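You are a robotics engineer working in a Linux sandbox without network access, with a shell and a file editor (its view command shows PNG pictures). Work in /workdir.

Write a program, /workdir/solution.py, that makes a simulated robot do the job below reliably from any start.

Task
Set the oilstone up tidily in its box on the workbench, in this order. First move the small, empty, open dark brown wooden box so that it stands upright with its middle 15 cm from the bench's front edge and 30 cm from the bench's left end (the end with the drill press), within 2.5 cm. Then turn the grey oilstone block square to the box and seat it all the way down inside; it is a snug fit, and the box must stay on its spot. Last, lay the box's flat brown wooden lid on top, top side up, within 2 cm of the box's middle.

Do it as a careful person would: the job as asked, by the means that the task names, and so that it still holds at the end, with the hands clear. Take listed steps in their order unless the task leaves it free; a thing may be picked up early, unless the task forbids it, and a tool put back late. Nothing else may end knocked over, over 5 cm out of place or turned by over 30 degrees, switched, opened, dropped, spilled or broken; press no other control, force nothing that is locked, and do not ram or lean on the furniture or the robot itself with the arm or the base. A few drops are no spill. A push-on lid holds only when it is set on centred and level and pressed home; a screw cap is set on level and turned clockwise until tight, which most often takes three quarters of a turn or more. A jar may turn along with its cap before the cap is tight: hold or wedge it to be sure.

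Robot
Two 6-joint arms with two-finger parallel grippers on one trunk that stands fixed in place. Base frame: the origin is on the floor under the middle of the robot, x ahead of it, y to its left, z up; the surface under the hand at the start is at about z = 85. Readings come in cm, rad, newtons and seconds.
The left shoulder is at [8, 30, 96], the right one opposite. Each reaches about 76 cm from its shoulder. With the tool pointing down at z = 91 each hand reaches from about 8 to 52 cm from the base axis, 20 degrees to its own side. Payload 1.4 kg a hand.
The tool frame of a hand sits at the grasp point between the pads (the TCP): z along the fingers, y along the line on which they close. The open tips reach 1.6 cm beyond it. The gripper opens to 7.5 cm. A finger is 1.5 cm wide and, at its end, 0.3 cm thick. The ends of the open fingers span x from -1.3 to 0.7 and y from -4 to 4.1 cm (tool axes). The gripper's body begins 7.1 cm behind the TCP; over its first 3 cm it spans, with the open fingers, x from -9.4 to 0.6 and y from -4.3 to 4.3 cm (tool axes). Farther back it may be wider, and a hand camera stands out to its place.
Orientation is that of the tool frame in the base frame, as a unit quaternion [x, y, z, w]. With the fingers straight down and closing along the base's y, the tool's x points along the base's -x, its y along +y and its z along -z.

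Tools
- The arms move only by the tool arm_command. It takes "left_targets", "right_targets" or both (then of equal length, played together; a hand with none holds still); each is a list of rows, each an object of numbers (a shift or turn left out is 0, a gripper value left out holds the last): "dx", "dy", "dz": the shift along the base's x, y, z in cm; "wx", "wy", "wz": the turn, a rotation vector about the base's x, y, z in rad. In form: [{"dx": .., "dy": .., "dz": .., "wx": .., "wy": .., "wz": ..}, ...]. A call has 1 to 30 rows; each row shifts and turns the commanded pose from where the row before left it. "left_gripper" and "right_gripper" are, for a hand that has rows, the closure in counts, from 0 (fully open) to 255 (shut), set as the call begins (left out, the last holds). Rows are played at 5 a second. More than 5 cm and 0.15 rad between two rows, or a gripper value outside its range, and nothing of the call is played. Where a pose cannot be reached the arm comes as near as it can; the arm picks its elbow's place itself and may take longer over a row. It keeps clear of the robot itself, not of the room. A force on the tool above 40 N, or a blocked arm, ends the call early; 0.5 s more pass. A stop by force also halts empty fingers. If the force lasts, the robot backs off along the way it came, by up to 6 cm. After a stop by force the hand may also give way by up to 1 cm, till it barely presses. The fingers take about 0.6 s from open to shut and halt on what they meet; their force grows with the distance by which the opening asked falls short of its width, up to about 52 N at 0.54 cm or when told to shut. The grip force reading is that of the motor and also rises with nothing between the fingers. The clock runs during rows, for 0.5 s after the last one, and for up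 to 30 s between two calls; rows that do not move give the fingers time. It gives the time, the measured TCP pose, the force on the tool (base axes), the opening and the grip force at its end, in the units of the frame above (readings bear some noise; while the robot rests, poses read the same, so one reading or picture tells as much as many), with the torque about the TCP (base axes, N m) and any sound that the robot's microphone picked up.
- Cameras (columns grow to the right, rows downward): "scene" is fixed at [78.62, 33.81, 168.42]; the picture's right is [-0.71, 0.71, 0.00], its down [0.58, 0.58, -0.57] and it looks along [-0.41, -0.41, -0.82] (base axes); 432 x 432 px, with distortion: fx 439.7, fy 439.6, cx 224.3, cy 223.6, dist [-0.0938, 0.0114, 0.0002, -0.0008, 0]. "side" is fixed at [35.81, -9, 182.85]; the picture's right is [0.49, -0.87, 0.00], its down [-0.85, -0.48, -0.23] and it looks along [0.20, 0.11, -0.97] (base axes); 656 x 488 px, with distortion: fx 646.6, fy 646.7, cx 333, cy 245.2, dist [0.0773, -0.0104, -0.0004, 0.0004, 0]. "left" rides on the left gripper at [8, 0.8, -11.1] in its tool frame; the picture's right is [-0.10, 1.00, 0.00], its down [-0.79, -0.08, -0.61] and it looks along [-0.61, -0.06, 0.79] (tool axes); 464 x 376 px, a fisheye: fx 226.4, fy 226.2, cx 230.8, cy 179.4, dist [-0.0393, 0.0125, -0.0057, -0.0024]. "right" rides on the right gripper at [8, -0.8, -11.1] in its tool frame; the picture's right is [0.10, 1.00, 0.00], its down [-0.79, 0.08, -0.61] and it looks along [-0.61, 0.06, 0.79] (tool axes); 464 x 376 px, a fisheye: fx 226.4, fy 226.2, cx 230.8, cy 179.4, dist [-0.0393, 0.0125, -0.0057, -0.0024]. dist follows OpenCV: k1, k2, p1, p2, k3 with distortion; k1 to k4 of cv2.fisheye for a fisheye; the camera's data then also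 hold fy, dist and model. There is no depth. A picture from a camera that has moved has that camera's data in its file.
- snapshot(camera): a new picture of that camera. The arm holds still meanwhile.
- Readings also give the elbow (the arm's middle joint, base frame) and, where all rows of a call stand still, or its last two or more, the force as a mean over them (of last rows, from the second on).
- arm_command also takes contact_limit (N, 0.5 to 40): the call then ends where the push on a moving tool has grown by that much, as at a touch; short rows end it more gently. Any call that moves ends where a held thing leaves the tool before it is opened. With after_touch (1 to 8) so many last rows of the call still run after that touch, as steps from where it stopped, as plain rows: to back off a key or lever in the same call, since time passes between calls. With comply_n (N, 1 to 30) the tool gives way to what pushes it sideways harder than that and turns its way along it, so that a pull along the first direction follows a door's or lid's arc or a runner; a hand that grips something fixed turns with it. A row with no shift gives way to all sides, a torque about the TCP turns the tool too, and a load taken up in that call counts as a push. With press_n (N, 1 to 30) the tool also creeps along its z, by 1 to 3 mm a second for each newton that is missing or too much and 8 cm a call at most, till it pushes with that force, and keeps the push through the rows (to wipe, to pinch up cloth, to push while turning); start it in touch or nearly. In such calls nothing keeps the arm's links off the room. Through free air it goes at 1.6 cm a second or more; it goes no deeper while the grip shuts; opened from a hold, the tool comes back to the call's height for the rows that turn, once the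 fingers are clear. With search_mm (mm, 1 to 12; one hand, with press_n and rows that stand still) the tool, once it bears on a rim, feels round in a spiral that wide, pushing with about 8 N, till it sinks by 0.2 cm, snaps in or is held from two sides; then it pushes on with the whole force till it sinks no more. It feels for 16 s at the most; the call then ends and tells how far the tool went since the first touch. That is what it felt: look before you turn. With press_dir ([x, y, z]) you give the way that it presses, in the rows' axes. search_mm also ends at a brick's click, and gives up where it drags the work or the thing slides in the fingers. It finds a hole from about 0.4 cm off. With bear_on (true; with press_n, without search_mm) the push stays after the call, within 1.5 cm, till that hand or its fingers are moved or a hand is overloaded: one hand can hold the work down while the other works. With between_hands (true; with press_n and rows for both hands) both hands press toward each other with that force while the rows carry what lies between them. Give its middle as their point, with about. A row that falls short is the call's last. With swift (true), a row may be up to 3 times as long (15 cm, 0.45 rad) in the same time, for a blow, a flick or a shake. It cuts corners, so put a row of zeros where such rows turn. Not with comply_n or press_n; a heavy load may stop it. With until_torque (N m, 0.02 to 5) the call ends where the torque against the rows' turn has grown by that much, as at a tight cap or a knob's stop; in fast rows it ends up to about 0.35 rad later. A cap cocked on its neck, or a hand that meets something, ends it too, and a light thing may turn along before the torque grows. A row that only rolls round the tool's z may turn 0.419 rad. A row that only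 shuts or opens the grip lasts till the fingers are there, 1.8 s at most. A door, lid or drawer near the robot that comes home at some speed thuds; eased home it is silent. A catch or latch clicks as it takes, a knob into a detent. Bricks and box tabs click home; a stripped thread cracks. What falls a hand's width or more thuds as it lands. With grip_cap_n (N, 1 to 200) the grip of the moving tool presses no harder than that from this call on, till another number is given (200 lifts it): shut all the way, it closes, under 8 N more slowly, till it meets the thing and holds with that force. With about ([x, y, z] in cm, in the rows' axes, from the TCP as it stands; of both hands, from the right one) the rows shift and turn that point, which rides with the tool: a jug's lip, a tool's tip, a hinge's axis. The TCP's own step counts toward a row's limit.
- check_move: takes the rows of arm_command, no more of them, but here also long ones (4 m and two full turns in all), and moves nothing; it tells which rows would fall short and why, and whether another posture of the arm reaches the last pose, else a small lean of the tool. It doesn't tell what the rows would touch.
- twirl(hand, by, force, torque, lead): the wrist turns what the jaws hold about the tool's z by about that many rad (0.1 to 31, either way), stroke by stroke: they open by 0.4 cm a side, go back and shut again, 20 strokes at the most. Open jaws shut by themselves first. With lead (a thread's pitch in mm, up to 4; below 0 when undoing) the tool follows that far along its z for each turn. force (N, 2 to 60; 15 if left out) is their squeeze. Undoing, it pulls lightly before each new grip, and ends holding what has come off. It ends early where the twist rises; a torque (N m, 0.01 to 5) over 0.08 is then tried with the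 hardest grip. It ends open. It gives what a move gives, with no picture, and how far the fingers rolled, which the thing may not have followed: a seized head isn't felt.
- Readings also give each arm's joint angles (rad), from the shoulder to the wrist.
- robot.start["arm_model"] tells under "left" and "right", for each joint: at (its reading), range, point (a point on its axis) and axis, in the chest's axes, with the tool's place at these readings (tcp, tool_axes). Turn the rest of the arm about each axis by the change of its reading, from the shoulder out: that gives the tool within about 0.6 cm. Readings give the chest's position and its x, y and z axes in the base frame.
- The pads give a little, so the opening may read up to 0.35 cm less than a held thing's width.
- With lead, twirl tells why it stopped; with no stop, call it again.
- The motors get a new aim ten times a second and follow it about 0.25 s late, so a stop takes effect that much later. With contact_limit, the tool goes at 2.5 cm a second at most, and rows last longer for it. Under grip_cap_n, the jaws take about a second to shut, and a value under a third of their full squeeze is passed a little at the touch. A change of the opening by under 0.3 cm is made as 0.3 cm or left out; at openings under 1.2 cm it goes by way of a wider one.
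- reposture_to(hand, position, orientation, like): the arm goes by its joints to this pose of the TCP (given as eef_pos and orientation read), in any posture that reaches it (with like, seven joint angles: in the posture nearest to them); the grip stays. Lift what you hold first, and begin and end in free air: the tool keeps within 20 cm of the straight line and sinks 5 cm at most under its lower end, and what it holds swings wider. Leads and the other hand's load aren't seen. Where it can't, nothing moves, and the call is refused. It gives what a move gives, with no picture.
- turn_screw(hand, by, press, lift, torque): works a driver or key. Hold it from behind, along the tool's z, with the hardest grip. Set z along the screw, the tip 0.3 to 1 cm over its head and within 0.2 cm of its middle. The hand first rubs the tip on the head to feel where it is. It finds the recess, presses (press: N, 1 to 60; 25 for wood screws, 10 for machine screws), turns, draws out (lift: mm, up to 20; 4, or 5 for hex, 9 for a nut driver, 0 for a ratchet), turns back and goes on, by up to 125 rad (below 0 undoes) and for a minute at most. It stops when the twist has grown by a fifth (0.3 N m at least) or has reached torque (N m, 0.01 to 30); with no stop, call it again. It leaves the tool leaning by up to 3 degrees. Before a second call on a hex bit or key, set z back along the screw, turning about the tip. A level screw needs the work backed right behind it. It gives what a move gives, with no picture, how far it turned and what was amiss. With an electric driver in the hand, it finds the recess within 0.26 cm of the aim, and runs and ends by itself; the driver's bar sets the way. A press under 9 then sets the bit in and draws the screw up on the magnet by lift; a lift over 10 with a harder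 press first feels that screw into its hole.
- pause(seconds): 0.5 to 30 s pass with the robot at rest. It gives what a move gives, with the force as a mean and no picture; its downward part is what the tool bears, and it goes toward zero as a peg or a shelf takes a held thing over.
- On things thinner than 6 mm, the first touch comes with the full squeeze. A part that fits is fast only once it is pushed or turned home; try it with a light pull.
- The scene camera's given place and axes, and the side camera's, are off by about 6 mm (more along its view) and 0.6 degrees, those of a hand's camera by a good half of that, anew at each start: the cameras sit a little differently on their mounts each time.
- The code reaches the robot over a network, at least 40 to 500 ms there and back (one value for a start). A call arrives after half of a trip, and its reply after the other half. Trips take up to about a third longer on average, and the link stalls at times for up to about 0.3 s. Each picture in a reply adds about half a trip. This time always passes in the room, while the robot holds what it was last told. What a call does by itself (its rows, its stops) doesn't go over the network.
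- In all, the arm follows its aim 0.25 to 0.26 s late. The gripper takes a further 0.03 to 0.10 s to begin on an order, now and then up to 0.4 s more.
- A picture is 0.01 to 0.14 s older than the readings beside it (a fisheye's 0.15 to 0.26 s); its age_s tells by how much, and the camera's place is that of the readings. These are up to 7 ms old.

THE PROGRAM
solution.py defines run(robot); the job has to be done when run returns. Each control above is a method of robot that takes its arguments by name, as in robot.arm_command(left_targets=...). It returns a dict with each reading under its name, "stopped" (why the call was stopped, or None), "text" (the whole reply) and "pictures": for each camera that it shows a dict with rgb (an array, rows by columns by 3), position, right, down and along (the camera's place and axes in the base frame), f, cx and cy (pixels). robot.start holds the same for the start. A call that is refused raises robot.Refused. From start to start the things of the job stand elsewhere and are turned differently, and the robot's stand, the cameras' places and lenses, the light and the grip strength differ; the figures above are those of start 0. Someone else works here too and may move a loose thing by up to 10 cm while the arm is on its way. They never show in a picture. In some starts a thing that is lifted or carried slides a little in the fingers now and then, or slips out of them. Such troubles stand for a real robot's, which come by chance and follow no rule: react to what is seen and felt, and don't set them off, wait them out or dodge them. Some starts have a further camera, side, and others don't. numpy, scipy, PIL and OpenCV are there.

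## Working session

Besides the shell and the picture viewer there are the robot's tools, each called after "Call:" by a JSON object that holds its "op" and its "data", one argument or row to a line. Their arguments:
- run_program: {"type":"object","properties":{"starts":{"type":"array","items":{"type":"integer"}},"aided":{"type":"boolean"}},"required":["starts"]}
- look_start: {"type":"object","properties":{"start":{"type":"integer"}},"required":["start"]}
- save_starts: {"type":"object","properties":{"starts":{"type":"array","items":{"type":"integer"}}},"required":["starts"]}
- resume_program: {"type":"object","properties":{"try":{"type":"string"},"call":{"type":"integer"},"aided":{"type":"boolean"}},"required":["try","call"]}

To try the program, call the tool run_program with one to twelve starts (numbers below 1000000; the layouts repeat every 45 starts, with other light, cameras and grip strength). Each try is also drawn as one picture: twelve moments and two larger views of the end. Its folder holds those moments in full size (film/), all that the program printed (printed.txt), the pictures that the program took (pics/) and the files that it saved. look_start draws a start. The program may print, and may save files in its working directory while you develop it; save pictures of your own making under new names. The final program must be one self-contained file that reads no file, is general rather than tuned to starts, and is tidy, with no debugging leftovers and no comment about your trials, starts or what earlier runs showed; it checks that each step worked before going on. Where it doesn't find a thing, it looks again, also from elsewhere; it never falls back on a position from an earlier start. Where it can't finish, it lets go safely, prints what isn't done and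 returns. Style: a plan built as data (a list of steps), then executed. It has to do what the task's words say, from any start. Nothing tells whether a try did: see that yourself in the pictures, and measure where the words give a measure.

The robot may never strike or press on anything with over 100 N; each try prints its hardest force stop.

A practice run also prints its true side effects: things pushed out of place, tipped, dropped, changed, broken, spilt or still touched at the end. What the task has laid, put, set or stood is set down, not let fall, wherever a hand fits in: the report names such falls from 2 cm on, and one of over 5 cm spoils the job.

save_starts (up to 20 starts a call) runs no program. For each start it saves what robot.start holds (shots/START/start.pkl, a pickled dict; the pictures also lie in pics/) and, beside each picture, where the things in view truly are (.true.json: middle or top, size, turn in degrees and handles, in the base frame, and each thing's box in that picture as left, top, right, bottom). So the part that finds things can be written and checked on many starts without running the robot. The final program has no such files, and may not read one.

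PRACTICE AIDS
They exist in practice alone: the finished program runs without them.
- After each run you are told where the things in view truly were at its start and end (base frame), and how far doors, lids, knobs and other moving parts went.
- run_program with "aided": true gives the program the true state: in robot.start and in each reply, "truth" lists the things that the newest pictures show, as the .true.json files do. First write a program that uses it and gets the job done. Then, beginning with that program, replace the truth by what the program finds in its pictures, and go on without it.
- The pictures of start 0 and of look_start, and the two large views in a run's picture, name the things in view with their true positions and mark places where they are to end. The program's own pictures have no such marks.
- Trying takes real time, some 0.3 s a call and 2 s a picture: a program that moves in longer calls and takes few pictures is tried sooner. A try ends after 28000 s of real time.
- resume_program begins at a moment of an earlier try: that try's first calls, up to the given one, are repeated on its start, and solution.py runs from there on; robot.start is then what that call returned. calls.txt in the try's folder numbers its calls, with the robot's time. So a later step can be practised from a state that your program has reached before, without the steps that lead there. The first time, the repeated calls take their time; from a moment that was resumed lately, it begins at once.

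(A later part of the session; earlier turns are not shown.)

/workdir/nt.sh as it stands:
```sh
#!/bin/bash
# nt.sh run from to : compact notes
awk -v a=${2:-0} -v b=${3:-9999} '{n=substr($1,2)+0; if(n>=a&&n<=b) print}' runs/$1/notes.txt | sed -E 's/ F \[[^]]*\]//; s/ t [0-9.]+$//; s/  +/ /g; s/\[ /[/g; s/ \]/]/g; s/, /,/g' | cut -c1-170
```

```bash
cd /workdir && cat src/f_plan.py src/g_bench.py
```

```text
# ---------------------------------------------------------------- choosing grips

Move = namedtuple("Move", "cost arm grip target")
TIP_HEIGHT = {"box": 1.25, "filled": 1.0, "closed": 0.4, "stone": 1.35, "lid": 0.2}
HOVER = (4, 8)
TILTS = np.arange(10, 56, 5) * DEG
CAMERA_POINT, CAMERA_RADIUS = (8.0, 0.0, -11.1), 2.0
FINGER_POINTS = [(x, side * y, z) for side in (1, -1) for x, y, z in
                 ((0.7, 2.8, 1.6), (0.7, 4.0, 1.6), (-0.6, 4.0, 1.6), (0.7, 4.4, -1.0), (-2.2, 4.2, -0.6),
                  (0.7, 5.3, -3.5))]
ENTRY_LEAN = 8 * DEG
RIM = SIZE["box"][2]


def grips_on(kind):
    """The ways to hold a part, each a cost of its own and a pose of the hand in the part's frame."""
    for quarter, tilt, off_centre in product(range(4), TILTS, (0.0,) if kind == "stone" else (0.0, 1.5)):
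        height = TIP_HEIGHT[kind] + 1.6 * np.cos(tilt) + 0.7 * np.sin(tilt)
        tool = short_of(Pose(height * UP, tool_axes(quarter * np.pi / 2, tilt)), 0.9 * np.sin(tilt) + off_centre, 0)
        if kind == "stone":
            yield ((tilt - 20 * DEG) / (14 * DEG)) ** 2, tool
        else:
            yield ((tilt - 15 * DEG) / (25 * DEG)) ** 2 + 1.5 * off_centre + 0.2 * (quarter % 2 == 0), tool


GRIPS = {kind: list(grips_on(kind)) for kind in TIP_HEIGHT}


def room_around(points, others):
    """How far each point is from the nearest of the other parts."""
    room = np.full(len(points), 20.0)
    for kind, pose in others:
        half = np.array(SIZE[kind]) / 2
        outside = np.abs((points - pose.p) @ pose.R - half * UP) - half
        room = np.minimum(room, np.linalg.norm(np.maximum(outside, 0), axis=1) + np.minimum(outside.max(1), 0))
    return room


def room_for_hand(tool, others):
    points = tool.apply([CAMERA_POINT] + FINGER_POINTS)
    room = room_around(points, others)
    return min(min(room[0], points[0, 2] - BENCH_Z) - CAMERA_RADIUS, room[1:].min())


def room_for_part(kind, pose, others):
    shares = np.linspace(-0.5, 0.5, 5)
    return room_around(pose.apply(np.array(list(product(shares, shares, [0.05]))) * SIZE[kind]), others).min()


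def effort(arm, tool, others):
    """How awkward a pose of the hand is, by the arm's reach and by the room around the fingers and the camera."""
    twist = arm.twist(tool)
    slack = min(arm.slack(tool), arm.slack(short_of(tool, *HOVER)) + 0.5) if twist < 80 * DEG else -1.0
    if slack < 0.8:
        return np.inf
    cramp = max(1.3 - room_for_hand(tool, others), 0)
    failures = sum(size_of(tool.way_to(pose), 30) < 10 for pose in arm.mishaps)
    return (twist / (50 * DEG)) ** 2 + 0.4 * max(4.5 - slack, 0) ** 2 + 8 * cramp ** 2 + 2 * failures ** 2


def best_move(arms, kind, source, near_source, targets, near_target):
    """The easiest way for one hand to take a part from source to one of the targets, each a cost and a pose."""
    best = Move(np.inf, None, None, None)
    for arm, (own, grip) in product(arms, GRIPS[kind]):
        picking = own + effort(arm, source @ grip, near_source) if own < best.cost else np.inf
        for extra, target in targets:
            if picking + extra < best.cost:
                cost = picking + extra + effort(arm, target @ grip, near_target)
                if cost < best.cost:
                    best = Move(cost, arm, grip, target)
    return best


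def far_corner(base, box):
    """The signs, along the box's own axes, of its corner that is farthest from an arm's base."""
    return np.where((box.p - base) @ box.R < 0, -1.0, 1.0) * (1, 1, 0)


def stone_at_corner(box, corner, gap, height, lean=ENTRY_LEAN):
    """The stone leaning into a corner of the box: its low corner is gap from both walls and height over the rim."""
    axes = rotation(lean * np.cross(UP, corner))
    low_corner = corner * (np.array(SIZE["box"]) / 2 - WALL - gap) + (RIM + height) * UP
    return box @ Pose(low_corner - axes @ (corner * SIZE["stone"] / 2), axes)


def both_ways(pose):
    return [pose, pose.spun(np.pi)]


def way_into(arms, kind, source, box, others):
    """The easiest move that takes the stone into the box or the lid onto it."""
    moves = []
    for arm in arms:
        targets = [(0, stone_at_corner(way, far_corner(arm.base, way), 0, 0) if kind == "stone" else way.raised(RIM))
                   for way in both_ways(box)]
        moves.append(best_move([arm], kind, source, others + [("filled", box)], targets, others))
    return min(moves, key=lambda move: move.cost)


# ---------------------------------------------------------------- what is where

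Report = namedtuple("Report", "camera weight parts front corner")
Sighting = namedtuple("Sighting", "report score xy yaw")
LOOSE = {"box": ("stone", "lid"), "filled": ("lid",), "closed": ()}
WITH = {"stone": "filled", "lid": "closed"}
SEAT = {"stone": WALL, "lid": RIM}


class Bench:
    """The bench's front left corner, and the parts as last seen: the box (empty, filled or closed) and loose ones."""

    def __init__(self):
        self.box_kind, self.parts = "box", {}
        self.corner = self.inward = None
        self.biases = {}

    @property
    def box(self):
        return self.parts[self.box_kind]

    @property
    def kinds(self):
        return (self.box_kind, *LOOSE[self.box_kind])

    @property
    def spot(self):
        return self.point(FROM_FRONT, FROM_LEFT)

    def point(self, from_front, from_left):
        return self.corner + from_front * self.inward + from_left * self.inward[::-1] * (1, -1)

    def others(self, *kinds):
        return [(kind, pose) for kind, pose in self.parts.items() if kind not in kinds]

    def becomes(self, box_kind):
        box, self.box_kind = self.box, box_kind
        self.parts = {kind: pose for kind, pose in self.parts.items() if kind in LOOSE[box_kind]} | {box_kind: box}

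    def report(self, camera, view):
        """What one picture shows. A hand's camera counts for little, as its pose is known less well."""
        overhead = Overhead(view)
        weight, spread = (0.1, spread_of(2, 1.5, 3 * DEG, 10 * DEG)) if camera in HANDS else (
            1.0, spread_of(2, 0.15, 0.5 * DEG, 10 * DEG))
        front = overhead.front_edge() if self.corner is None else None
        corner = None if front is None else overhead.corner(*front)
        return Report(camera, weight, overhead.candidates(self.kinds, spread), front, corner)

    def update(self, reports, witnesses):
        """Merge the reports. The corner counts as found once so many witnesses agree on it. Tells what is missing."""
        found = {}
        for kind in self.kinds:
            sightings = best_supported(reports, kind, [pose.xy for pose in found.values()])
            if sightings:
                found[kind] = self._merge(kind, sightings)
        self.parts.update(found)
        if self.corner is None:
            self._settle_corner(reports, witnesses)
        return [kind for kind in self.kinds if kind not in found] + ["bench's corner"] * (self.corner is None)

    def _mean(self, places):
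        """The mean of places, each paired with its report, less what each camera is known to be off by."""
        return np.average([xy - self.biases.get(report.camera, 0) for report, xy in places], 0,
                          [report.weight for report, _ in places])

    def _merge(self, kind, sightings):
        fixed = {seen.report.camera: seen.xy for seen in sightings if seen.report.camera not in HANDS}
        if kind == self.box_kind and len(fixed) > 1:
            self.biases = {camera: xy - np.mean(list(fixed.values()), 0) for camera, xy in fixed.items()}
        xy, known = self._mean([(seen.report, seen.xy) for seen in sightings]), self.parts.get(kind)
        yaw = max(sightings, key=lambda seen: seen.report.weight * seen.score).yaw
        if known and distance(known.xy, xy) < 3.5 and abs(wrap(yaw - known.yaw, np.pi / 2)) < 10 * DEG:
            yaw = known.yaw + wrap(yaw - known.yaw, np.pi / 2)
        return Pose.flat(*xy, yaw)

    def _settle_corner(self, reports, witnesses):
        corners = [(report, report.corner) for report in reports if report.corner is not None]
        groups = [[(report, xy) for report, xy in corners if distance(xy, centre) < 4] for _, centre in corners]
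        agreed = max(groups, key=len, default=[])
        if len(agreed) >= witnesses:
            fronts = [report for report in reports if report.front is not None]
            fronts = [report for report in fronts if abs((report.front[0] - agreed[0][1]) @ report.front[1]) < 4]
            inward = sum(report.weight * report.front[1] for report in fronts)
            self.inward, corner = inward / np.linalg.norm(inward), self._mean(agreed)
            front = self._mean([(report, report.front[0]) for report in fronts])
            self.corner = corner + self.inward * ((front - corner) @ self.inward)


def best_supported(reports, kind, taken):
    """The sightings, one a report, of the place not yet taken where the reports most agree on that kind of part."""
    sightings = [Sighting(report, fit.score, fit.pose.xy, fit.pose.yaw) for report in reports
                 for seen, fit in report.parts if seen == kind and all(distance(fit.pose.xy, xy) > 4 for xy in taken)]
    sightings.sort(key=lambda seen: seen.score)
    groups = [{id(seen.report): seen for seen in sightings if distance(seen.xy, centre.xy) < 3.5}.values()
              for centre in sightings]
    return list(max(groups, key=lambda group: sum(seen.report.weight * seen.score for seen in group), default=[]))


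def part_near(view, kind, box):
    """The stone or the lid as a hand's camera sees it in, on or next to the box, or None. Its seat is tried first."""
    overhead, wire, seat = Overhead(view), WIRES[kind], box.raised(SEAT[kind])
    view.covers += covers_of("box", box)

    def is_it(fit):
        return fit.score > 0.55 and (overhead.top_tints(kind, fit.pose)[2] < -0.125) == (kind == "stone")

    fit = search(view, wire, [(seat, spread_of(0.1 if kind == "stone" else 0.5, 0.3, 3 * DEG, 3 * DEG))], 0.8)
    if is_it(fit) and sits_right(kind, fit.pose, box):
        return fit.pose
    middle = Pose((0, 0, -SIZE[kind][2] / 2))
    ray = (box.p + RIM * UP - view.pose.p) / distance(box.p + RIM * UP, view.pose.p)
    leans = [np.zeros(3)] + [lean * DEG * rotation(way * np.pi / 4 * UP)[0] for lean in (14, 28) for way in range(8)]
    turns = [box.spun(yaw * DEG).R @ rotation(lean) for yaw in range(0, 180, 15) for lean in leans]
    spread = spread_of(1, 1, 8 * DEG, 8 * DEG)
    fits = [search(view, wire, [(Pose(box.p + RIM * UP + far * ray, turn) @ middle, spread) for turn in turns], 5.5, 6)
            for far in np.arange(-4.5, 4.6, 1.5)]
    best = max(filter(is_it, fits), key=lambda fit: fit.score, default=None)
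    return best and best.pose


def sits_right(kind, pose, box):
    aside, height = distance(pose.xy, box.xy), pose.p[2] - box.p[2] - SEAT[kind]
    if kind == "stone":
        return aside < 0.5 and abs(height) < 0.35 and pose.lean < 7 * DEG
    return aside < 1.2 and abs(height - 0.2) < 0.7 and pose.lean < 10 * DEG
```

```bash
cd /workdir && cat src/h_job.py dev/z_dev.py
```

```text
# ---------------------------------------------------------------- the job

Check = namedtuple("Check", "kind arm tool")
EASY = 9.0
LOOKOUTS = [(0, Pose((42, 36, BENCH_Z + 14), tool_axes(0, 0))),
            (0, Pose((40, 20, BENCH_Z + 18), tool_axes(0, 25 * DEG))),
            (1, Pose((40, -22, BENCH_Z + 18), tool_axes(0, 25 * DEG))),
            (1, Pose((40, -8, BENCH_Z + 16), tool_axes(30 * DEG, 25 * DEG)))]


class Job:
    def __init__(self, robot):
        self.robot, self.bench = robot, Bench()
        self.arms = [Arm(robot, hand) for hand in HANDS]
        self.cameras = [name for name in ("scene", "side") if name in robot.start["pictures"]]
        self.check = self.refuge = None
        self.leeway, self.placings = 2.5, 0

    # looking

    def survey(self):
        """Find everything with the fixed cameras, and look from the hands for what they miss."""
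        for arm in self.arms:
            arm.park()
        reports = [self.bench.report(name, View(self.robot.snapshot(camera=name)["pictures"][name]))
                   for name in self.cameras]
        for index, lookout in LOOKOUTS:
            if not self.bench.update(reports, witnesses=2):
                return
            arm = self.arms[index]
            self.approach(arm, lookout)
            reports.append(self.bench.report(arm.hand, arm.look()))
        missing = self.bench.update(reports, witnesses=1)
        if missing:
            raise Setback("not found: " + ", ".join(missing))

    def find(self, arm, kind):
        """Sight a part from the hand. If that puts the hand too far from its reading, the part has been moved."""
        bench, view = self.bench, arm.look()
        if kind != bench.box_kind:
            view.covers += covers_of(bench.box_kind, bench.box)
        pose = arm.sight(view, kind, bench.parts[kind])
        off = np.linalg.norm(arm.offset[:2])
        if pose is None or off > self.leeway:
            self.leeway = max(self.leeway, off + 0.7)
            raise Setback(f"the {kind} is not where it was")
        bench.parts[kind] = pose

    def check_box(self):
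        """See where the stone or the lid has ended up after it was near the box. If it lies askew, take it away."""
        (kind, arm, tool), bench = self.check, self.bench
        for back, up in ((3, 6), (5, 10), (4, 3)):
            self.approach(arm, short_of(tool, back, up))
            view = arm.look()
            box = arm.sight(view, "walls", bench.box)
            pose = part_near(view, kind, box or bench.box)
            if box and pose:
                break
            arm.doubt = 1.5
        if pose and sits_right(kind, pose, box or bench.box):
            bench.becomes(WITH[kind])
        elif pose and (pose.p[2] > BENCH_Z + 0.7 or pose.lean > 12 * DEG):
            bench.parts[kind] = pose
            self.transfer(kind, self.put_aside(kind, lambda place: 0))
        self.check = None

    # handling

    def approach(self, arm, tool):
        for other in self.arms:
            if other is not arm:
                other.park()
        if distance(arm.pose.xy, tool.xy) > 4:
            arm.rise(10)
        arm.go(tool, stride=2.8, within=1.0)

    def pick(self, kind, move):
        arm, grip, parts = move.arm, move.grip, self.bench.parts
        self.approach(arm, short_of(parts[kind] @ grip, *HOVER))
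        self.find(arm, kind)
        for back, up, within in ((2, 4, 0.6), (1, 2.2, 0.4)):
            arm.go(short_of(parts[kind] @ grip, back, up), within=within)
            self.find(arm, kind)
        arm.go(parts[kind] @ grip, stride=0.6, within=0.22)
        arm.shut()
        short, long, _ = SIZE[kind]
        if not short - 0.5 < arm.opening < long + 0.3:
            raise Setback(f"the fingers have missed the {kind}")
        askew = parts[kind].p[2] > BENCH_Z
        if (arm.opening < short + 0.1) != (abs(grip.R[0, 1]) > 0.5):
            parts[kind] = parts[kind].spun(np.pi / 2)
            if not askew:
                raise Setback(f"the {kind} lies the other way round")
        arm.hold(kind, parts[kind])
        self.refuge = move.target if askew else parts[kind]
        arm.go(short_of(arm.pose, 0.5, 2.5), within=0.7)
        arm.look()

    def carry(self, arm, target):
        """Take the held part over to a pose, no higher than the parts on the way call for."""
        kind, start, grip = arm.held.kind, arm.load, arm.held.pose.inverse()
        others, legs = self.bench.others(kind), int(np.ceil(distance(start.p, target.p) / 8))
        line = [start.toward(target, share) for share in np.linspace(0, 1, 4 * legs + 1)]
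        for height in np.arange(2.4, 4.5, 0.4):
            path = [at.raised(BENCH_Z + height - at.p[2]) for at in line]
            if all(min(room_for_part(kind, at, others), room_for_hand(at @ grip, others)) > 1.0 for at in path):
                break
        if path[0].p[2] > start.p[2] + 0.5:
            arm.bring(path[0], within=0.5)
        for pose in path[4:-1:4] + [target]:
            arm.bring(pose, stride=1.6)

    def set_down(self, arm, place):
        kind = arm.held.kind
        self.carry(arm, short_of_by(arm, place, 1.0, 2.4))
        arm.look()
        arm.bring(short_of_by(arm, place, 0.3, 1.0), within=0.3)
        arm.lower(arm.load.p[2] - BENCH_Z)
        self.bench.parts[kind] = Pose.flat(*arm.load.xy, arm.load.yaw)
        self.withdraw(arm)

    def withdraw(self, arm):
        arm.relax()
        arm.open()
        arm.go(short_of(arm.pose, 0.5, 3), within=1.0)
        arm.go(short_of(arm.pose, 2.5, 3.5), stride=2.0)

    def transfer(self, kind, move):
        if move.arm is None:
            raise Setback(f"the {kind} is out of reach")
        self.pick(kind, move)
        self.set_down(move.arm, move.target)

    def put_aside(self, kind, onward):
        """The best move of a part to a free place. The function onward tells how awkward it is to go on from there."""
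        bench, others = self.bench, self.bench.others(kind)
        keep_free = others + [("box", Pose.flat(*bench.spot, 0))] * (kind != bench.box_kind)
        places = [Pose.flat(*bench.point(depth, along), 0) for depth in (6.5, 13) for along in np.arange(12, 62, 6)]
        places = [place for place in places if room_for_part(kind, place, keep_free) > 3]
        places.sort(key=lambda place: distance(place.xy, bench.spot) + distance(place.xy, bench.parts[kind].xy)
                    + 1.5 * (place.xy @ bench.inward) + 0.5 * abs(place.p[1]))
        poses = [place.spun(yaw) for place in places[:5] for yaw in np.arange(0, 180, 22.5) * DEG]
        costs = [onward(pose) for pose in poses]
        targets = [(cost, way) for cost, pose in zip(costs, poses) for way in both_ways(pose)]
        return best_move(self.arms, kind, bench.parts[kind], others, targets, others)

    def fetch(self, kind):
        """Bring the stone or the lid next to the box, where it does not hide it, and find the box. Gives the arm.

        If one hand cannot both take the part and fit it, the part is only moved to a handier place.
        """
        bench, others = self.bench, self.bench.others(kind, self.bench.box_kind)
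        move = way_into(self.arms, kind, bench.parts[kind], bench.box, others)
        if move.cost > EASY:
            relay = self.put_aside(kind, lambda pose: way_into(self.arms, kind, pose, bench.box, others).cost)
            if relay.cost + 3 < move.cost or move.arm is None:
                return self.transfer(kind, relay)
        self.pick(kind, move)
        arm, grip = move.arm, move.arm.held.pose.inverse()
        box = min(both_ways(bench.box), key=lambda way: abs(wrap(way.yaw - move.target.yaw)))
        bench.parts[bench.box_kind] = box
        self.check = Check(kind, arm, box.raised(RIM - SIZE[kind][2] / 2) @ move.grip)
        sides = [box.moved(3.4 * UP + side * 7.5 * np.cross(UP, forward_of(box @ grip))) for side in (1, -1)]
        self.carry(arm, min(sides, key=lambda side: effort(arm, side @ grip, others)
                            + 0.5 * distance(side.p, arm.load.p)))
        self.find(arm, bench.box_kind)
        if arm.load.p[2] < BENCH_Z + 3.8:
            arm.go(arm.pose.raised(BENCH_Z + 4.1 - arm.load.p[2]), within=0.4)
        return arm

    def let_go(self):
        """Put back what a hand still holds after a setback, and take the hands off the parts."""
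        for arm in self.arms:
            if arm.held:
                arm.relax()
                if arm.load.p[2] < BENCH_Z + 3.5 and distance(arm.load.xy, self.refuge.xy) > 2:
                    arm.go(arm.pose.raised(BENCH_Z + 3.7 - arm.load.p[2]), within=0.5)
                self.set_down(arm, self.refuge)
            elif arm.opening < OPENING - 0.3:
                self.withdraw(arm)

    def give_up(self):
        """Whatever fails on the way, lower what is held, open the fingers and clear the hands."""
        for arm in self.arms:
            for action in ([lambda: arm.lower(arm.load.p[2] - BENCH_Z)] * bool(arm.held) + [arm.open, arm.park]):
                with suppress(Setback, self.robot.Refused):
                    action()

    # the steps

    def box_is_placed(self):
        tolerance = {"box": 1.0 + 0.2 * min(self.placings, 4), "filled": 1.8, "closed": 2.1}[self.bench.box_kind]
        return distance(self.bench.box.xy, self.bench.spot) < tolerance

    def place_box(self):
        """Put the box on its spot, turned so that the stone and the lid will be easy to fit."""
        bench, kind = self.bench, self.bench.box_kind
        others, targets = bench.others(kind), []
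        for yaw in np.arange(0, 180, 10) * DEG:
            box = Pose.flat(*bench.spot, yaw)
            if room_for_part(kind, box, others) > 1.0:
                later = [way_into(self.arms, part, pose, box, []).cost for part, pose in others]
                targets += [(np.minimum(later, EASY + 3).sum(), way) for way in both_ways(box)]
        if not targets:
            nearest = min(others, key=lambda other: distance(other[1].xy, bench.spot))[0]
            return self.transfer(nearest, self.put_aside(nearest, lambda pose: 0))
        least = min(cost for cost, _ in targets)
        targets = [(cost - least, way) for cost, way in targets]
        move = best_move(self.arms, kind, bench.box, others, targets, others)
        if move.cost > EASY:
            relay = self.put_aside(kind, lambda pose: best_move(self.arms, kind, pose, others, targets, others).cost)
            if relay.cost + 3 < move.cost:
                return self.transfer(kind, relay)
        self.transfer(kind, move)
        self.placings += 1

    def stone_is_seated(self):
        return self.bench.box_kind != "box"

    def seat_stone(self):
        """Dip one corner of the stone into the box and push it into the box's corner, which squares the two."""
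        arm, bench = self.fetch("stone"), self.bench
        if not arm:
            return
        corner = far_corner(arm.base, bench.box)
        for gap, height, within in ((1.6, 1.2, 0.5), (0.8, 0.5, 0.25)):
            arm.bring(stone_at_corner(bench.box, corner, gap, height), within=within)
            self.find(arm, "box")
        arm.bring(stone_at_corner(bench.box, corner, 0.6, -0.4), stride=0.4, within=0.2)
        for gap, height, lean in ((-0.3, -0.5, ENTRY_LEAN), (-0.35, -1.2, 7 * DEG), (-0.3, -1.1, 0)):
            arm.bring(stone_at_corner(bench.box, corner, gap, height, lean), stride=0.35)
        if arm.load.p[2] > BENCH_Z + RIM - 0.6:
            raise Setback("the stone has caught on the rim")
        arm.bring(short_of_by(arm, Pose.flat(*bench.spot, bench.box.yaw), 0.3, RIM - 1.1), stride=0.4)
        arm.lower(arm.load.p[2] - (BENCH_Z + RIM - TIP_HEIGHT["stone"]))
        bench.parts["box"] = Pose.flat(*arm.load.xy, arm.load.yaw)
        self.withdraw(arm)

    def lid_is_on(self):
        return self.bench.box_kind == "closed"

    def lay_lid(self):
        arm, bench = self.fetch("lid"), self.bench
        if not arm:
            return
        arm.bring(short_of_by(arm, bench.box, 0.6, 4.2), within=0.4)
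        self.find(arm, "filled")
        arm.bring(short_of_by(arm, bench.box, 0.1, 3.4), stride=0.4, within=0.25)
        arm.lower(arm.load.p[2] - (BENCH_Z + RIM))
        self.withdraw(arm)


def short_of_by(arm, place, back, up):
    """A pose for the held part that is so far above a place and short of it, as the hand faces."""
    return place.moved(up * UP - back * forward_of(place @ arm.held.pose.inverse()))


Step = namedtuple("Step", "name is_done do")
PLAN = [
    Step("put the box on its spot", Job.box_is_placed, Job.place_box),
    Step("seat the stone in the box", Job.stone_is_seated, Job.seat_stone),
    Step("lay the lid on top", Job.lid_is_on, Job.lay_lid),
]
ROUNDS = 16


def run(robot):
    """Each round looks at the bench afresh and carries out the first step of the plan that is not seen to be done."""
    job, undone = Job(robot), PLAN
    for rounds_left in reversed(range(ROUNDS)):
        try:
            job.let_go()
            if job.check:
                job.check_box()
            job.survey()
            undone = [step for step in PLAN if not step.is_done(job)]
            if not undone:
                print("The oilstone is set up in its box.")
                return
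            if rounds_left:
                undone[0].do(job)
        except (Setback, robot.Refused) as trouble:
            print("Setback:", trouble)
    job.give_up()
    print("Not done:", "; ".join(step.name for step in undone))


# ================= DEV ONLY
import pickle, time, os, traceback
np.set_printoptions(precision=2, suppress=True, linewidth=200)
LOG, NOTE, EV = [], [], []
TN = {'box': 'oilstone box', 'filled': 'oilstone box', 'closed': 'oilstone box', 'stone': 'oilstone', 'lid': 'oilstone box lid'}
TRUTH = {}
def note(*a):
    NOTE.append(f'[{len(LOG) - 1}] ' + ' '.join(str(x) for x in a))
def tr_str():
    return ' '.join(f"{k}:{TRUTH[TN[k]]['centre']},{TRUTH[TN[k]]['yaw']:.0f},t{TRUTH[TN[k]].get('tilt')}" for k in ('box', 'stone', 'lid') if TN[k] in TRUTH)
def ps(p):
    return f'{p.p} y{p.yaw / DEG:.1f} l{p.lean / DEG:.1f}'
class Proxy:
    def __init__(s, robot, old=None, upto=0):
        s.r, s.old, s.upto = robot, old, upto
        s.start = old[0][2] if old else robot.start
        s.Refused = robot.Refused
        LOG.append(('start', {}, s.start)); s._t(s.start)
    def _t(s, r):
        for t in r.get('truth') or []:
            if 'centre' in t: TRUTH[t['name']] = t
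    def __getattr__(s, name):
        def call(**k):
            if s.old and len(LOG) <= s.upto:
                n, kk, r = s.old[len(LOG)]
                assert n == name, (len(LOG), n, name)
            else:
                r = getattr(s.r, name)(**k)
            LOG.append((name, k, r)); s._t(r); s.t0 = time.process_time()
            if name == 'arm_command':
                h = 'left' if 'left_targets' in k else 'right'
                rows = k[h + '_targets']; tot = np.array([sum(x.get(c, 0) for x in rows[2 if len(rows) > 3 else 0:]) for c in ('dx', 'dy', 'dz', 'wx', 'wy', 'wz')])
                note('  cmd', h[0], tot[:3], (tot[3:] / DEG).round(1), k.get(h + '_gripper', ''), '->', r[h + '_eef_pos'], 'F', r[h + '_contact_force'], 'op', r[h + '_opening'], r['stopped'] or '', 't', r['clock'])
            elif name == 'snapshot':
                note('  snap', k['camera'], tr_str() if r.get('truth') else '')
            return r
        return call
def hook(owner, name, after=None, before=None):
    f = owner[name] if isinstance(owner, dict) else getattr(owner, name)
    def g(*a, **k):
        if before: before(*a, **k)
        r = f(*a, **k)
        if after: after(r, *a, **k)
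        return r
    if isinstance(owner, dict): owner[name] = g
    else: setattr(owner, name, g)
LAST = {}
def _a_search(r, view, wire, *a, **k):
    LAST['fit'] = r; LAST['wire'] = wire
hook(globals(), 'search', _a_search); hook(globals(), 'refine', _a_search)
def _b_sight(arm, view, *a, **k): LAST['vp'] = view.pose; LAST['cov'] = list(view.covers)
def _a_sight(r, arm, view, kind, believed, *a, **k):
    f = LAST['fit']
    note('SIGHT', arm.hand, kind, f'sc {f.score:.2f} n {f.seen} d', f.pose.p - believed.p, 'rot', (rotvec(f.pose.R @ believed.R.T) / DEG).round(1), 'off', arm.offset, 'slant', (rotvec(arm.slant) / DEG).round(1))
    EV.append((len(LOG) - 1, kind, (LAST['vp'].p, LAST['vp'].R), (f.pose.p, f.pose.R), f.score, [((p.p, p.R), tuple(s)) for p, s in LAST['cov']]))
hook(Arm, 'sight', _a_sight, _b_sight)
NEAR = []
def _b_near(view, kind, box): NEAR.append((len(LOG) - 1, kind, (view.pose.p, view.pose.R), (box.p, box.R), [((p.p, p.R), tuple(s)) for p, s in view.covers])); LAST['t'] = time.process_time()
def _a_near(r, view, kind, box):
    note('NEAR', kind, 'None' if r is None else f'{ps(box.inverse() @ r)} ok {sits_right(kind, r, box)}', f"lastsc {LAST['fit'].score:.2f} cpu {time.process_time() - LAST['t']:.1f}")
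hook(globals(), 'part_near', _a_near, _b_near)
def _a_report(r, bench, camera, view):
    note('REPORT', camera, 'front', None if r.front is None else np.ravel(r.front), 'corner', r.corner, *[f'{k} {f.pose.xy.round(1)} {f.pose.yaw / DEG:.0f} {f.score:.2f};' for k, f in r.parts])
hook(Bench, 'report', _a_report)
def _b_lower(arm, gap): note('LOWER gap', round(gap, 2)); LAST['z'] = arm.pose.p.copy()
def _a_lower(r, arm, gap): note('LOWERED', arm.pose.p - LAST['z'], 'load', ps(arm.load))
hook(Arm, 'lower', _a_lower, _b_lower)
def _b_load(arm, view): LAST['held'] = arm.held.pose
def _a_load(r, arm, view):
    f = LAST['fit']; o = LAST['held']
    note('LOAD', arm.held.kind, f'sc {f.score:.2f} n {f.seen} d', arm.held.pose.p - o.p, 'rot', (rotvec(arm.held.pose.R @ o.R.T) / DEG).round(1), 'at', ps(arm.load))
    EV.append((len(LOG) - 1, arm.held.kind, (view.pose.p, view.pose.R), (f.pose.p, f.pose.R), f.score, [((p.p, p.R), tuple(s)) for p, s in view.covers]))
hook(Arm, '_follow_load', _a_load, _b_load)
def _b_pick(job, kind, move):
    tool = job.bench.parts[kind] @ move.grip
    note('PICK', kind, move.arm.hand, f'cost {move.cost:.1f} tilt {180 - tool.lean / DEG:.0f} twist {move.arm.twist(tool) / DEG:.0f} slack {move.arm.slack(tool):.1f} -> twist {move.arm.twist(move.target @ move.grip) / DEG:.0f} slack {move.arm.slack(move.target @ move.grip):.1f}', ps(move.target))
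hook(Job, 'pick', None, _b_pick)
def _a_survey(r, job, *a, **k):
    note('SURVEY spot', job.bench.spot, *[f'{k}: {ps(p)}' for k, p in job.bench.parts.items()])
hook(Job, 'survey', _a_survey)
def _a_go(r, arm, target, *a, **k):
    if k.get('within'): note('   miss', target.p - arm.pose.p, (rotvec(target.R @ arm.pose.R.T) / DEG).round(1))
hook(Arm, 'go', _a_go)
def _sb_init(s, *a):
    Exception.__init__(s, *a); note('SETBACK', *a)
Setback.__init__ = _sb_init
_run = run
def run(robot):
    old = pickle.load(open(RESUME[0], 'rb'))['log'] if RESUME else None
    try:
        _run(Proxy(robot, old, RESUME[1] if RESUME else 0))
    except Exception:
        note(traceback.format_exc()); print(traceback.format_exc()[-400:])
    finally:
        pickle.dump({'log': LOG, 'ev': EV, 'near': NEAR}, open('log.pkl', 'wb'))
        open('notes.txt', 'w').write('\n'.join(NOTE) + '\n')
        print('calls', len(LOG))
```

```bash
cd /workdir && ls runs/010_start4 && grep -n -E "SETBACK|SURVEY|PICK|NEAR" runs/010_start4/notes.txt | cut -c1-220
```

```text
calls.txt
film
film.png
log.pkl
notes.txt
pics
printed.txt
solution.py
13:[6] SURVEY spot [60.11  7.81] box: [62.08  0.58 85.  ] y120.3 l0.0 stone: [59.32 33.7  85.  ] y72.5 l0.0 lid: [ 64.63 -11.92  85.  ] y76.7 l0.0
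14:[6] PICK box right cost 5.4 tilt 50 twist 2 slack 4.8 -> twist 5 slack 2.7 [60.11  7.81 85.  ] y120.0 l0.0
62:[35] SURVEY spot [60.11  7.81] box: [60.08  7.92 85.  ] y121.0 l0.0 stone: [59.33 33.7  85.  ] y72.6 l0.0 lid: [ 64.64 -11.92  85.  ] y76.7 l0.0
63:[35] PICK stone left cost 15.4 tilt 25 twist 21 slack 3.6 -> twist 51 slack 8.7 [51.65 25.83 85.  ] y135.0 l0.0
72:[39] SETBACK the stone is not where it was
81:[43] SURVEY spot [60.11  7.81] box: [60.08  7.91 85.  ] y121.1 l0.0 stone: [64.23 25.05 85.  ] y72.6 l0.0 lid: [ 64.63 -11.92  85.  ] y76.6 l0.0
82:[43] PICK stone left cost 16.3 tilt 35 twist 13 slack 3.5 -> twist 41 slack 6.8 [58.15 25.82 85.  ] y45.0 l0.0
127:[70] SURVEY spot [60.11  7.81] box: [60.08  7.92 85.  ] y121.0 l0.0 stone: [58.1  26.17 85.  ] y46.5 l0.0 lid: [ 64.63 -11.92  85.  ] y76.6 l0.0
128:[70] PICK stone left cost 14.1 tilt 55 twist 51 slack 10.5 -> twist 37 slack 2.2 [60.29  7.87 88.39] y-59.0 l11.3
188:[104] NEAR stone [-0.01  0.02  0.38] y-0.8 l5.2 ok True lastsc 0.57 cpu 0.1
195:[107] SURVEY spot [60.11  7.81] lid: [ 64.64 -11.92  85.  ] y76.6 l0.0 filled: [60.63  7.86 85.  ] y-58.6 l0.0
196:[107] PICK lid right cost 7.4 tilt 50 twist 31 slack 5.1 -> twist 3 slack 1.9 [60.63  7.86 87.7 ] y121.4 l0.0
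230:[125] SETBACK the filled is not where it was
240:[133] SETBACK the right hand does not get where it should
248:[139] SETBACK the right hand does not get where it should
255:[144] SETBACK the right hand does not get where it should
262:[149] SETBACK the right hand does not get where it should
270:[155] SETBACK the right hand does not get where it should
277:[160] SETBACK the right hand does not get where it should
285:[166] SETBACK the right hand does not get where it should
292:[171] SETBACK the right hand does not get where it should
299:[176] SETBACK the right hand does not get where it should
307:[182] SETBACK the right hand does not get where it should
310:[184] SETBACK the right arm was stopped: stopped in row 5 (right hand): the arm was blocked; the commanded pose is now the measured one
323:[194] SETBACK the right hand does not get where it should
```

```bash
cd /workdir && for s in 24 13 8; do echo == $s; grep -E "SETBACK|SURVEY|PICK|NEAR" runs/010_start$s/notes.txt | cut -c1-200; done
```

```text
== 24
[6] SURVEY spot [60.01  2.63] box: [ 61.44 -14.39  85.  ] y44.3 l0.0 stone: [64.89 25.63 85.  ] y27.0 l0.0 lid: [ 65.87 -34.23  85.  ] y30.2 l0.0
[6] PICK box right cost 2.3 tilt 45 twist 29 slack 7.0 -> twist 1 slack 3.5 [60.01  2.63 85.  ] y30.0 l0.0
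[31] SURVEY spot [60.01  2.63] box: [60.56  2.82 85.  ] y34.1 l0.0 stone: [64.87 25.64 85.  ] y26.9 l0.0 lid: [ 65.87 -34.23  85.  ] y30.3 l0.0
[31] PICK stone left cost 15.5 tilt 40 twist 31 slack 3.4 -> twist 42 slack 12.2 [51.58 14.68 85.  ] y22.5 l0.0
[58] SURVEY spot [60.01  2.63] box: [60.56  2.81 85.  ] y34.0 l0.0 stone: [51.48 14.46 85.  ] y22.3 l0.0 lid: [ 65.87 -34.23  85.  ] y30.3 l0.0
[58] PICK stone right cost 11.8 tilt 55 twist 22 slack 5.6 -> twist 3 slack 2.2 [60.77  2.77 88.39] y34.0 l11.3
[91] NEAR stone [-2.74  0.14  0.36] y0.1 l20.7 ok False lastsc 0.54 cpu 1.1
[91] PICK stone left cost 53.8 tilt 53 twist 30 slack 2.6 -> twist 3 slack 17.9 [51.54  8.68 85.  ] y67.5 l0.0
[96] SETBACK the stone is not where it was
[100] NEAR stone [-3.15 -0.48  0.12] y89.6 l27.8 ok False lastsc 0.60 cpu 1.0
[100] PICK stone left cost 38.1 tilt 60 twist 28 slack 4.1 -> twist 3 slack 19.9 [51.54  8.68 85.  ] y157.5 l0.0
[106] SETBACK the stone is not where it was
[110] NEAR stone [-3.27 -0.33  1.6 ] y92.6 l1.3 ok False lastsc 0.58 cpu 1.1
[110] PICK stone right cost 9.3 tilt 41 twist 5 slack 4.3 -> twist 1 slack 8.3 [57.93 -9.36 85.  ] y112.5 l0.0
[122] SETBACK the fingers have missed the stone
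[130] NEAR stone [-1.32 -0.17  1.66] y88.1 l30.9 ok False lastsc 0.54 cpu 1.0
[130] PICK stone left cost 62.1 tilt 61 twist 30 slack 2.5 -> twist 3 slack 19.9 [51.54  8.68 85.  ] y157.5 l0.0
[137] SETBACK the stone is not where it was
[141] NEAR stone [-2.94 -0.42  0.49] y-3.8 l15.4 ok False lastsc 0.53 cpu 1.0
[141] PICK stone right cost 38.3 tilt 35 twist 1 slack 1.1 -> twist 1 slack 4.8 [51.58 14.68 85.  ] y45.0 l0.0
[150] SETBACK the fingers have missed the stone
[156] NEAR stone [ 0.05 -0.19  0.56] y-3.0 l2.8 ok True lastsc 0.69 cpu 0.1
[160] SURVEY spot [60.01  2.63] lid: [ 65.86 -34.23  85.  ] y30.3 l0.0 filled: [62.48  3.59 85.  ] y36.3 l0.0
[160] PICK filled left cost 2.8 tilt 50 twist 29 slack 4.3 -> twist 33 slack 5.3 [60.01  2.63 85.  ] y30.0 l0.0
[189] SURVEY spot [60.01  2.63] lid: [ 65.87 -34.22  85.  ] y30.3 l0.0 filled: [60.2   2.76 85.  ] y27.4 l0.0
[189] PICK lid right cost 3.3 tilt 45 twist 35 slack 4.1 -> twist 4 slack 2.8 [60.2   2.76 87.7 ] y27.4 l0.0
[210] SETBACK the right hand does not get where it should
[227] SETBACK the right arm was stopped: stopped in row 3 (right hand): the force on the tool passed its limit at 40 N (the readings are from after the stop); the commanded pose is now the measured on
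[231] NEAR lid None lastsc 0.30 cpu 1.0
[234] NEAR lid None lastsc 0.32 cpu 1.1
[236] NEAR lid None lastsc 0.48 cpu 1.0
[240] SURVEY spot [60.01  2.63] lid: [ 67.52 -33.21  85.  ] y29.2 l0.0 filled: [ 62.99 -24.95  85.  ] y6.0 l0.0
[240] PICK filled right cost 2.3 tilt 50 twist 1 slack 11.3 -> twist 19 slack 4.7 [60.01  2.63 85.  ] y50.0 l0.0
[274] SURVEY spot [60.01  2.63] lid: [ 67.4  -33.17  85.  ] y29.1 l0.0 filled: [60.37  2.02 85.  ] y49.7 l0.0
[274] PICK lid right cost 4.9 tilt 45 twist 33 slack 4.1 -> twist 20 slack 3.6 [60.37  2.02 87.7 ] y49.7 l0.0
[309] NEAR lid [ 0.14 -0.38  3.14] y-0.3 l3.8 ok True lastsc 0.67 cpu 0.1
[313] SURVEY spot [60.01  2.63] closed: [60.9   2.02 85.  ] y49.4 l0.0
== 13
[6] SURVEY spot [60.5   9.02] box: [61.78 -5.2  85.  ] y158.1 l0.0 stone: [53.01 31.01 85.  ] y124.9 l0.0 lid: [ 62.86 -15.91  85.  ] y-3.5 l0.0
[6] PICK box left cost 6.6 tilt 50 twist 10 slack 2.5 -> twist 1 slack 10.1 [60.5   9.02 85.  ] y160.0 l0.0
[35] SURVEY spot [60.5   9.02] box: [60.37  8.66 85.  ] y160.9 l0.0 stone: [53.01 31.02 85.  ] y124.9 l0.0 lid: [ 62.87 -15.9   85.  ] y-3.6 l0.0
[35] PICK stone left cost 5.6 tilt 45 twist 57 slack 11.3 -> twist 2 slack 2.9 [60.46  8.47 88.39] y160.9 l11.3
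[39] SETBACK the stone is not where it was
[43] SURVEY spot [60.5   9.02] box: [60.38  8.67 85.  ] y161.0 l0.0 stone: [49.91 26.91 85.  ] y121.9 l0.0 lid: [ 62.86 -15.9   85.  ] y-2.5 l0.0
[43] PICK stone left cost 5.5 tilt 45 twist 55 slack 14.6 -> twist 2 slack 2.9 [60.47  8.48 88.39] y161.0 l11.3
[79] NEAR stone [-0.03 -0.03  0.7 ] y-0.5 l6.3 ok True lastsc 0.78 cpu 0.1
[82] SURVEY spot [60.5   9.02] lid: [ 62.86 -15.9   85.  ] y-2.5 l0.0 filled: [60.57  8.51 85.  ] y160.2 l0.0
[82] PICK lid right cost 3.4 tilt 40 twist 17 slack 5.5 -> twist 31 slack 9.2 [51.95 -2.95 85.  ] y0.0 l0.0
[112] SURVEY spot [60.5   9.02] lid: [51.92 -2.72 85.  ] y-2.4 l0.0 filled: [60.58  8.52 85.  ] y160.1 l0.0
[112] PICK lid left cost 1.6 tilt 40 twist 33 slack 5.9 -> twist 2 slack 5.2 [60.58  8.52 87.7 ] y-19.9 l0.0
[140] NEAR lid [0.32 0.08 3.01] y-1.3 l0.4 ok True lastsc 0.77 cpu 0.1
[144] SURVEY spot [60.5   9.02] closed: [60.83  8.61 85.  ] y-20.2 l0.0
== 8
[6] SURVEY spot [59.97  2.56] box: [ 64.65 -10.99  85.  ] y31.3 l0.0 stone: [50.44 21.72 85.  ] y39.8 l0.0 lid: [ 57.79 -31.25  85.  ] y19.5 l0.0
[6] PICK box right cost 2.4 tilt 50 twist 14 slack 6.5 -> twist 19 slack 4.7 [59.97  2.56 85.  ] y50.0 l0.0
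[33] SURVEY spot [59.97  2.56] box: [60.69  2.49 85.  ] y50.4 l0.0 stone: [50.43 21.72 85.  ] y39.6 l0.0 lid: [ 57.79 -31.25  85.  ] y19.6 l0.0
[33] PICK stone left cost 8.9 tilt 50 twist 40 slack 18.3 -> twist 13 slack 1.5 [60.9   2.51 88.39] y50.4 l11.3
[47] SETBACK the stone has left the fingers
[53] NEAR stone None lastsc 0.68 cpu 1.0
[55] NEAR stone None lastsc 0.00 cpu 1.0
[57] NEAR stone None lastsc 0.00 cpu 1.0
[61] SURVEY spot [59.97  2.56] box: [60.69  2.48 85.  ] y50.6 l0.0 stone: [57.19 16.17 85.  ] y45.0 l0.0 lid: [ 57.79 -31.24  85.  ] y19.5 l0.0
[61] PICK stone left cost 8.6 tilt 50 twist 30 slack 12.9 -> twist 13 slack 1.5 [60.9   2.5  88.39] y50.6 l11.3
[99] NEAR stone [-0.09 -0.09  0.55] y0.1 l0.4 ok True lastsc 0.68 cpu 0.1
[102] SURVEY spot [59.97  2.56] lid: [ 57.79 -31.24  85.  ] y19.5 l0.0 filled: [60.18  3.08 85.  ] y50.3 l0.0
[102] PICK lid right cost 4.6 tilt 45 twist 21 slack 13.7 -> twist 19 slack 1.9 [60.18  3.08 87.7 ] y50.3 l0.0
[106] SETBACK the lid is not where it was
[110] SURVEY spot [59.97  2.56] lid: [ 58.49 -26.25  85.  ] y20.7 l0.0 filled: [60.18  3.08 85.  ] y50.2 l0.0
[110] PICK lid right cost 4.5 tilt 45 twist 17 slack 13.3 -> twist 19 slack 1.9 [60.18  3.08 87.7 ] y50.2 l0.0
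[141] NEAR lid [-0.4  -0.06  3.08] y0.0 l3.1 ok True lastsc 0.62 cpu 0.1
[145] SURVEY spot [59.97  2.56] closed: [60.34  3.2  85.  ] y49.8 l0.0
```

```bash
cd /workdir && ./nt.sh 010_start4 100 145; cat runs/010_start4/printed.txt | tail -30
```

```text
[100] cmd l [0. 0. 0.] [0. 0. 0.] 0 -> [60.03,7.94,90.7] op 7.45 
[101] cmd l [-0.26 0.43 3.] [0. 0. 0.] -> [59.91,8.1,94.17] op 7.45 
[101] miss [-0.14 0.27 -0.47] [0.4 0.7 0.3]
[102] cmd l [-1.28 2.15 3.5] [-0. 0. 0.] -> [58.75,10.17,98.11] op 7.45 
[103] cmd l [-0.53 0.57 -1.85] [2.7 4.1 0.6] -> [58.1,10.96,96.28] op 7.45 
[103] miss [0.12 -0.22 -0.02] [0. -0.4 -0.2]
[104] snap left box:[60.5,8.2,86.3],-58,t0 stone:[60.5,8.2,86.8],121,t0 lid:[64.5,-11.6,85.5],-104,t0
[104] SIGHT left walls sc 0.85 n 14 d [0.13 -0.04 0.28] rot [-2.1 -0.7 -0.6] off [-0.07 0.06 -1.15] slant [1.7 4.5 0.]
[104] NEAR stone [-0.01 0.02 0.38] y-0.8 l5.2 ok True lastsc 0.57 cpu 0.1
[105] cmd l [-37.17 22.04 3.77] [26.3 52.8 55.3] -> [21.06,33.0,100.72] op 7.45 
[105] miss [-0.06 0.01 -0.72] [-0.2 0.1 0.2]
[106] snap scene box:[60.5,8.2,86.3],-58,t0 stone:[60.5,8.2,86.8],121,t0 lid:[64.5,-11.6,85.5],-104,t0
[106] REPORT scene front None corner None filled [60.5 8.] 122 0.74; lid [59.6 9.2] 31 0.66; lid [64.6 -11.7] 77 0.81;
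[107] snap side box:[60.5,8.2,86.3],-58,t0 stone:[60.5,8.2,86.8],121,t0 lid:[64.5,-11.6,85.5],-104,t0
[107] REPORT side front None corner None filled [60.7 7.7] 121 0.81; lid [60.9 7.3] 122 0.64; lid [64.7 -12.1] 77 0.77;
[107] SURVEY spot [60.11 7.81] lid: [64.64 -11.92 85.] y76.6 l0.0 filled: [60.63 7.86 85.] y-58.6 l0.0
[107] PICK lid right cost 7.4 tilt 50 twist 31 slack 5.1 -> twist 3 slack 1.9 [60.63 7.86 87.7] y121.4 l0.0
[108] cmd r [38.66 22.17 -6.48] [-6.2 -48.1 -12.3] -> [59.75,-11.39,94.72] op 7.51 
[108] miss [0.32 0.55 0.04] [0.2 -0.6 0.5]
[109] snap right box:[60.5,8.2,86.3],-58,t0 stone:[60.5,8.2,86.8],121,t0 lid:[64.5,-11.6,85.5],-104,t0
[109] SIGHT right lid sc 0.80 n 27 d [0.04 -0.2 -0.65] rot [-2.1 1.6 -1.1] off [-0.33 -0.16 0.53] slant [2. -1.6 0.]
[110] cmd r [2.58 0.28 -4.42] [-2. 0.9 -0.6] -> [62.61,-11.03,90.33] op 7.51 
[110] miss [-0.25 -0.06 -0.09] [0.3 0.7 -0.]
[111] snap right box:[60.5,8.2,86.3],-58,t0 stone:[60.5,8.2,86.8],121,t0 lid:[64.5,-11.6,85.5],-104,t0
[111] SIGHT right lid sc 0.82 n 27 d [0.07 -0.07 0.07] rot [-0.1 0. -0.5] off [-0.4 -0.11 0.46] slant [2.2 -1.6 -0.]
[112] cmd r [0.73 -0.27 -1.81] [0. 0.7 -0.6] -> [63.6,-11.3,88.82] op 7.51 
[112] miss [-0.2 -0.08 -0.31] [-0.4 0.4 0.1]
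[113] snap right box:[60.5,8.2,86.3],-58,t0 stone:[60.5,8.2,86.8],121,t0 lid:[64.5,-11.6,85.5],-104,t0
[113] SIGHT right lid sc 0.82 n 27 d [-0. 0.06 0.01] rot [-0.2 0. 0.] off [-0.4 -0.18 0.45] slant [2.4 -1.6 -0.]
[114] cmd r [0.77 -0.29 -2.46] [-0.5 0.5 0.1] -> [64.41,-11.55,86.59] op 7.51 
[115] cmd r [-0.04 -0.01 -0.27] [-0.2 0.6 -0.2] -> [64.42,-11.51,86.26] op 7.51 
[115] miss [-0.05 -0.05 0.06] [-0.3 0.2 0.2]
[116] cmd r [0. 0. 0.] [0. 0. 0.] 255 -> [64.47,-11.54,86.25] op 5.98 
[117] cmd r [-0.48 0.13 2.5] [0. -0. -0.] -> [64.0,-11.56,88.67] op 5.98 
[117] miss [-0.01 0.15 0.08] [0.3 -0.3 0.2]
[118] snap right box:[60.5,8.2,86.3],-58,t0 stone:[60.5,8.2,86.8],121,t0 lid:[64.2,-11.8,87.9],-104,t0
[118] LOAD lid sc 0.69 n 20 d [-0.09 0. 0.01] rot [0.3 0.1 -0.2] at [64.23 -11.87 87.45] y74.8 l0.3
[119] cmd r [0. 0. 1.55] [0. 0. -0.] -> [64.02,-11.56,90.06] op 5.98 
[119] miss [-0.02 0.04 0.12] [0.1 -0.2 0.2]
[120] cmd r [0.11 6.44 0.12] [0.9 0.7 23.4] -> [64.04,-5.18,91.2] op 5.98 
[121] cmd r [0.34 6.47 -1.62] [0.2 1.4 23.1] -> [64.08,1.02,86.91] op 5.98 
[122] snap right box:[60.5,8.2,86.3],-58,t0 stone:[60.5,8.2,86.8],121,t0 lid:[65.2,1.5,89.4],-57,t1
[122] LOAD lid sc 0.68 n 20 d [0. 0. 0.] rot [0. 0. 0.] at [64.34 1.21 85.83] y121.5 l2.7
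[122] SIGHT right filled sc 0.76 n 42 d [-1.42 -0.15 -3.43] rot [-1.2 3.7 -0.7] off [0.63 -0.16 4.02] slant [3.6 -5.3 0.1]
[123] cmd r [-5.34 6.29 -0.23] [-0.1 1.2 -0.8] -> [59.27,7.33,87.88] op 5.98 
[124] cmd r [-0.36 0.03 -1.07] [-0.1 1.4 0.6] -> [58.97,7.37,86.79] op 5.98 
[124] miss [-0.06 -0.01 0.02] [-0. 0.4 0.3]
[125] snap right box:[57.4,13.8,86.3],-67,t0 stone:[57.3,13.8,86.8],112,t0 lid:[59.0,7.4,86.1],-58,t4
[125] LOAD lid sc 0.64 n 21 d [0. 0. 0.] rot [0. 0. 0.] at [60.24 7.55 89.14] y120.6 l0.4
[125] SIGHT right filled sc 0.24 n 25 d [-0.52 -1.77 1.15] rot [-2. -1.2 -1.4] off [0.63 -0.16 4.02] slant [3.6 -5.3 0.1]
[125] SETBACK the filled is not where it was
[126] cmd r [0.14 -0.04 0.36] [0.1 -0.4 -0.1] -> [59.0,7.33,86.69] op 5.98 
[127] cmd r [1.08 -6.23 0.32] [-1.3 -0.9 -15.1] -> [59.95,1.2,87.02] op 5.98 
[128] cmd r [1.26 -6.33 -0.01] [-1.4 -0.7 -15.7] -> [61.31,-4.96,86.92] op 5.98 
[129] cmd r [1.08 -6.39 -1.91] [-1.4 -0.8 -15.1] -> [62.64,-11.19,86.47] op 5.98 
[130] snap right box:[57.3,13.8,86.3],-67,t0 stone:[57.3,13.8,86.8],112,t0 lid:[62.7,-11.2,85.7],-104,t1
[130] LOAD lid sc 0.72 n 21 d [-0.04 0.04 0.1] rot [-0.5 -2. 0.4] at [64.07 -11.44 88.78] y75.0 l3.4
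[131] cmd r [0.37 -0.4 -2.74] [-0.5 3.4 -0.1] -> [64.22,-10.9,86.24] op 5.98 
[132] cmd r [-1.2 -0.63 -2.57] [-1.4 3.9 0.1] -> [64.18,-10.9,86.12] op 5.98 
[133] cmd r [1.59 0.96 3.99] [1.9 -5.7 -0.] -> [64.3,-10.86,86.3] op 5.98 
[133] SETBACK the right hand does not get where it should
[134] cmd r [0.12 0.04 0.18] [0.1 -0.5 -0.] -> [64.31,-10.87,86.32] op 5.98 
[135] cmd r [-1.97 -0.48 -1.25] [-1.4 4.2 0.4] -> [63.47,-10.88,86.31] op 5.98 
[136] snap right box:[57.3,13.8,86.3],-67,t0 stone:[57.3,13.8,86.8],112,t0 lid:[63.7,-11.1,85.6],-104,t1
[136] LOAD lid sc 0.72 n 21 d [0. 0. 0.] rot [0. 0. 0.] at [64.89 -11.1 88.66] y75.0 l3.7
[137] cmd r [-0.45 -0.7 -2.62] [-1.4 3.4 -0.] -> [63.87,-11.04,86.25] op 5.98 
[138] cmd r [-0.85 -0.49 -2.58] [-1. 2.9 0.3] -> [64.36,-10.95,86.08] op 5.98 
[139] cmd r [1.6 0.92 3.8] [2. -5.2 -0.1] -> [64.67,-10.89,86.27] op 5.98 
[139] SETBACK the right hand does not get where it should
[140] cmd r [0.32 0.06 0.18] [0. -0.4 -0.1] -> [64.72,-10.84,86.27] op 5.98 
[141] cmd r [-2.38 -0.51 -1.2] [-1.2 4.2 -0.1] -> [64.14,-10.75,86.25] op 5.98 
[142] snap right box:[57.3,13.8,86.3],-67,t0 stone:[57.3,13.8,86.8],112,t0 lid:[64.5,-11.1,85.6],-104,t0
[142] LOAD lid sc 0.71 n 20 d [0. 0. 0.] rot [0. 0. 0.] at [65.62 -10.99 88.58] y74.9 l4.5
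[143] cmd r [-1.15 -0.82 -2.52] [-1.5 4.3 -0.] -> [64.22,-11.0,86.01] op 5.98 
[144] cmd r [2.54 1.09 4.03] [2.4 -7.4 -0.1] -> [64.34,-11.01,86.24] op 5.98 
[144] SETBACK the right hand does not get where it should
[145] cmd r [0.13 -0.01 0.22] [-0. -0.4 -0.1] -> [64.34,-11.01,86.26] op 5.98 
Setback: the stone is not where it was
Setback: the filled is not where it was
Setback: the right hand does not get where it should
Setback: the right hand does not get where it should
Setback: the right hand does not get where it should
Setback: the right hand does not get where it should
Setback: the right hand does not get where it should
Setback: the right hand does not get where it should
Setback: the right hand does not get where it should
Setback: the right hand does not get where it should
Setback: the right hand does not get where it should
Setback: the right hand does not get where it should
Setback: the right arm was stopped: stopped in row 5 (right hand): the arm was blocked; the commanded pose is now the measured one
Not done: lay the lid on top
calls 195
```

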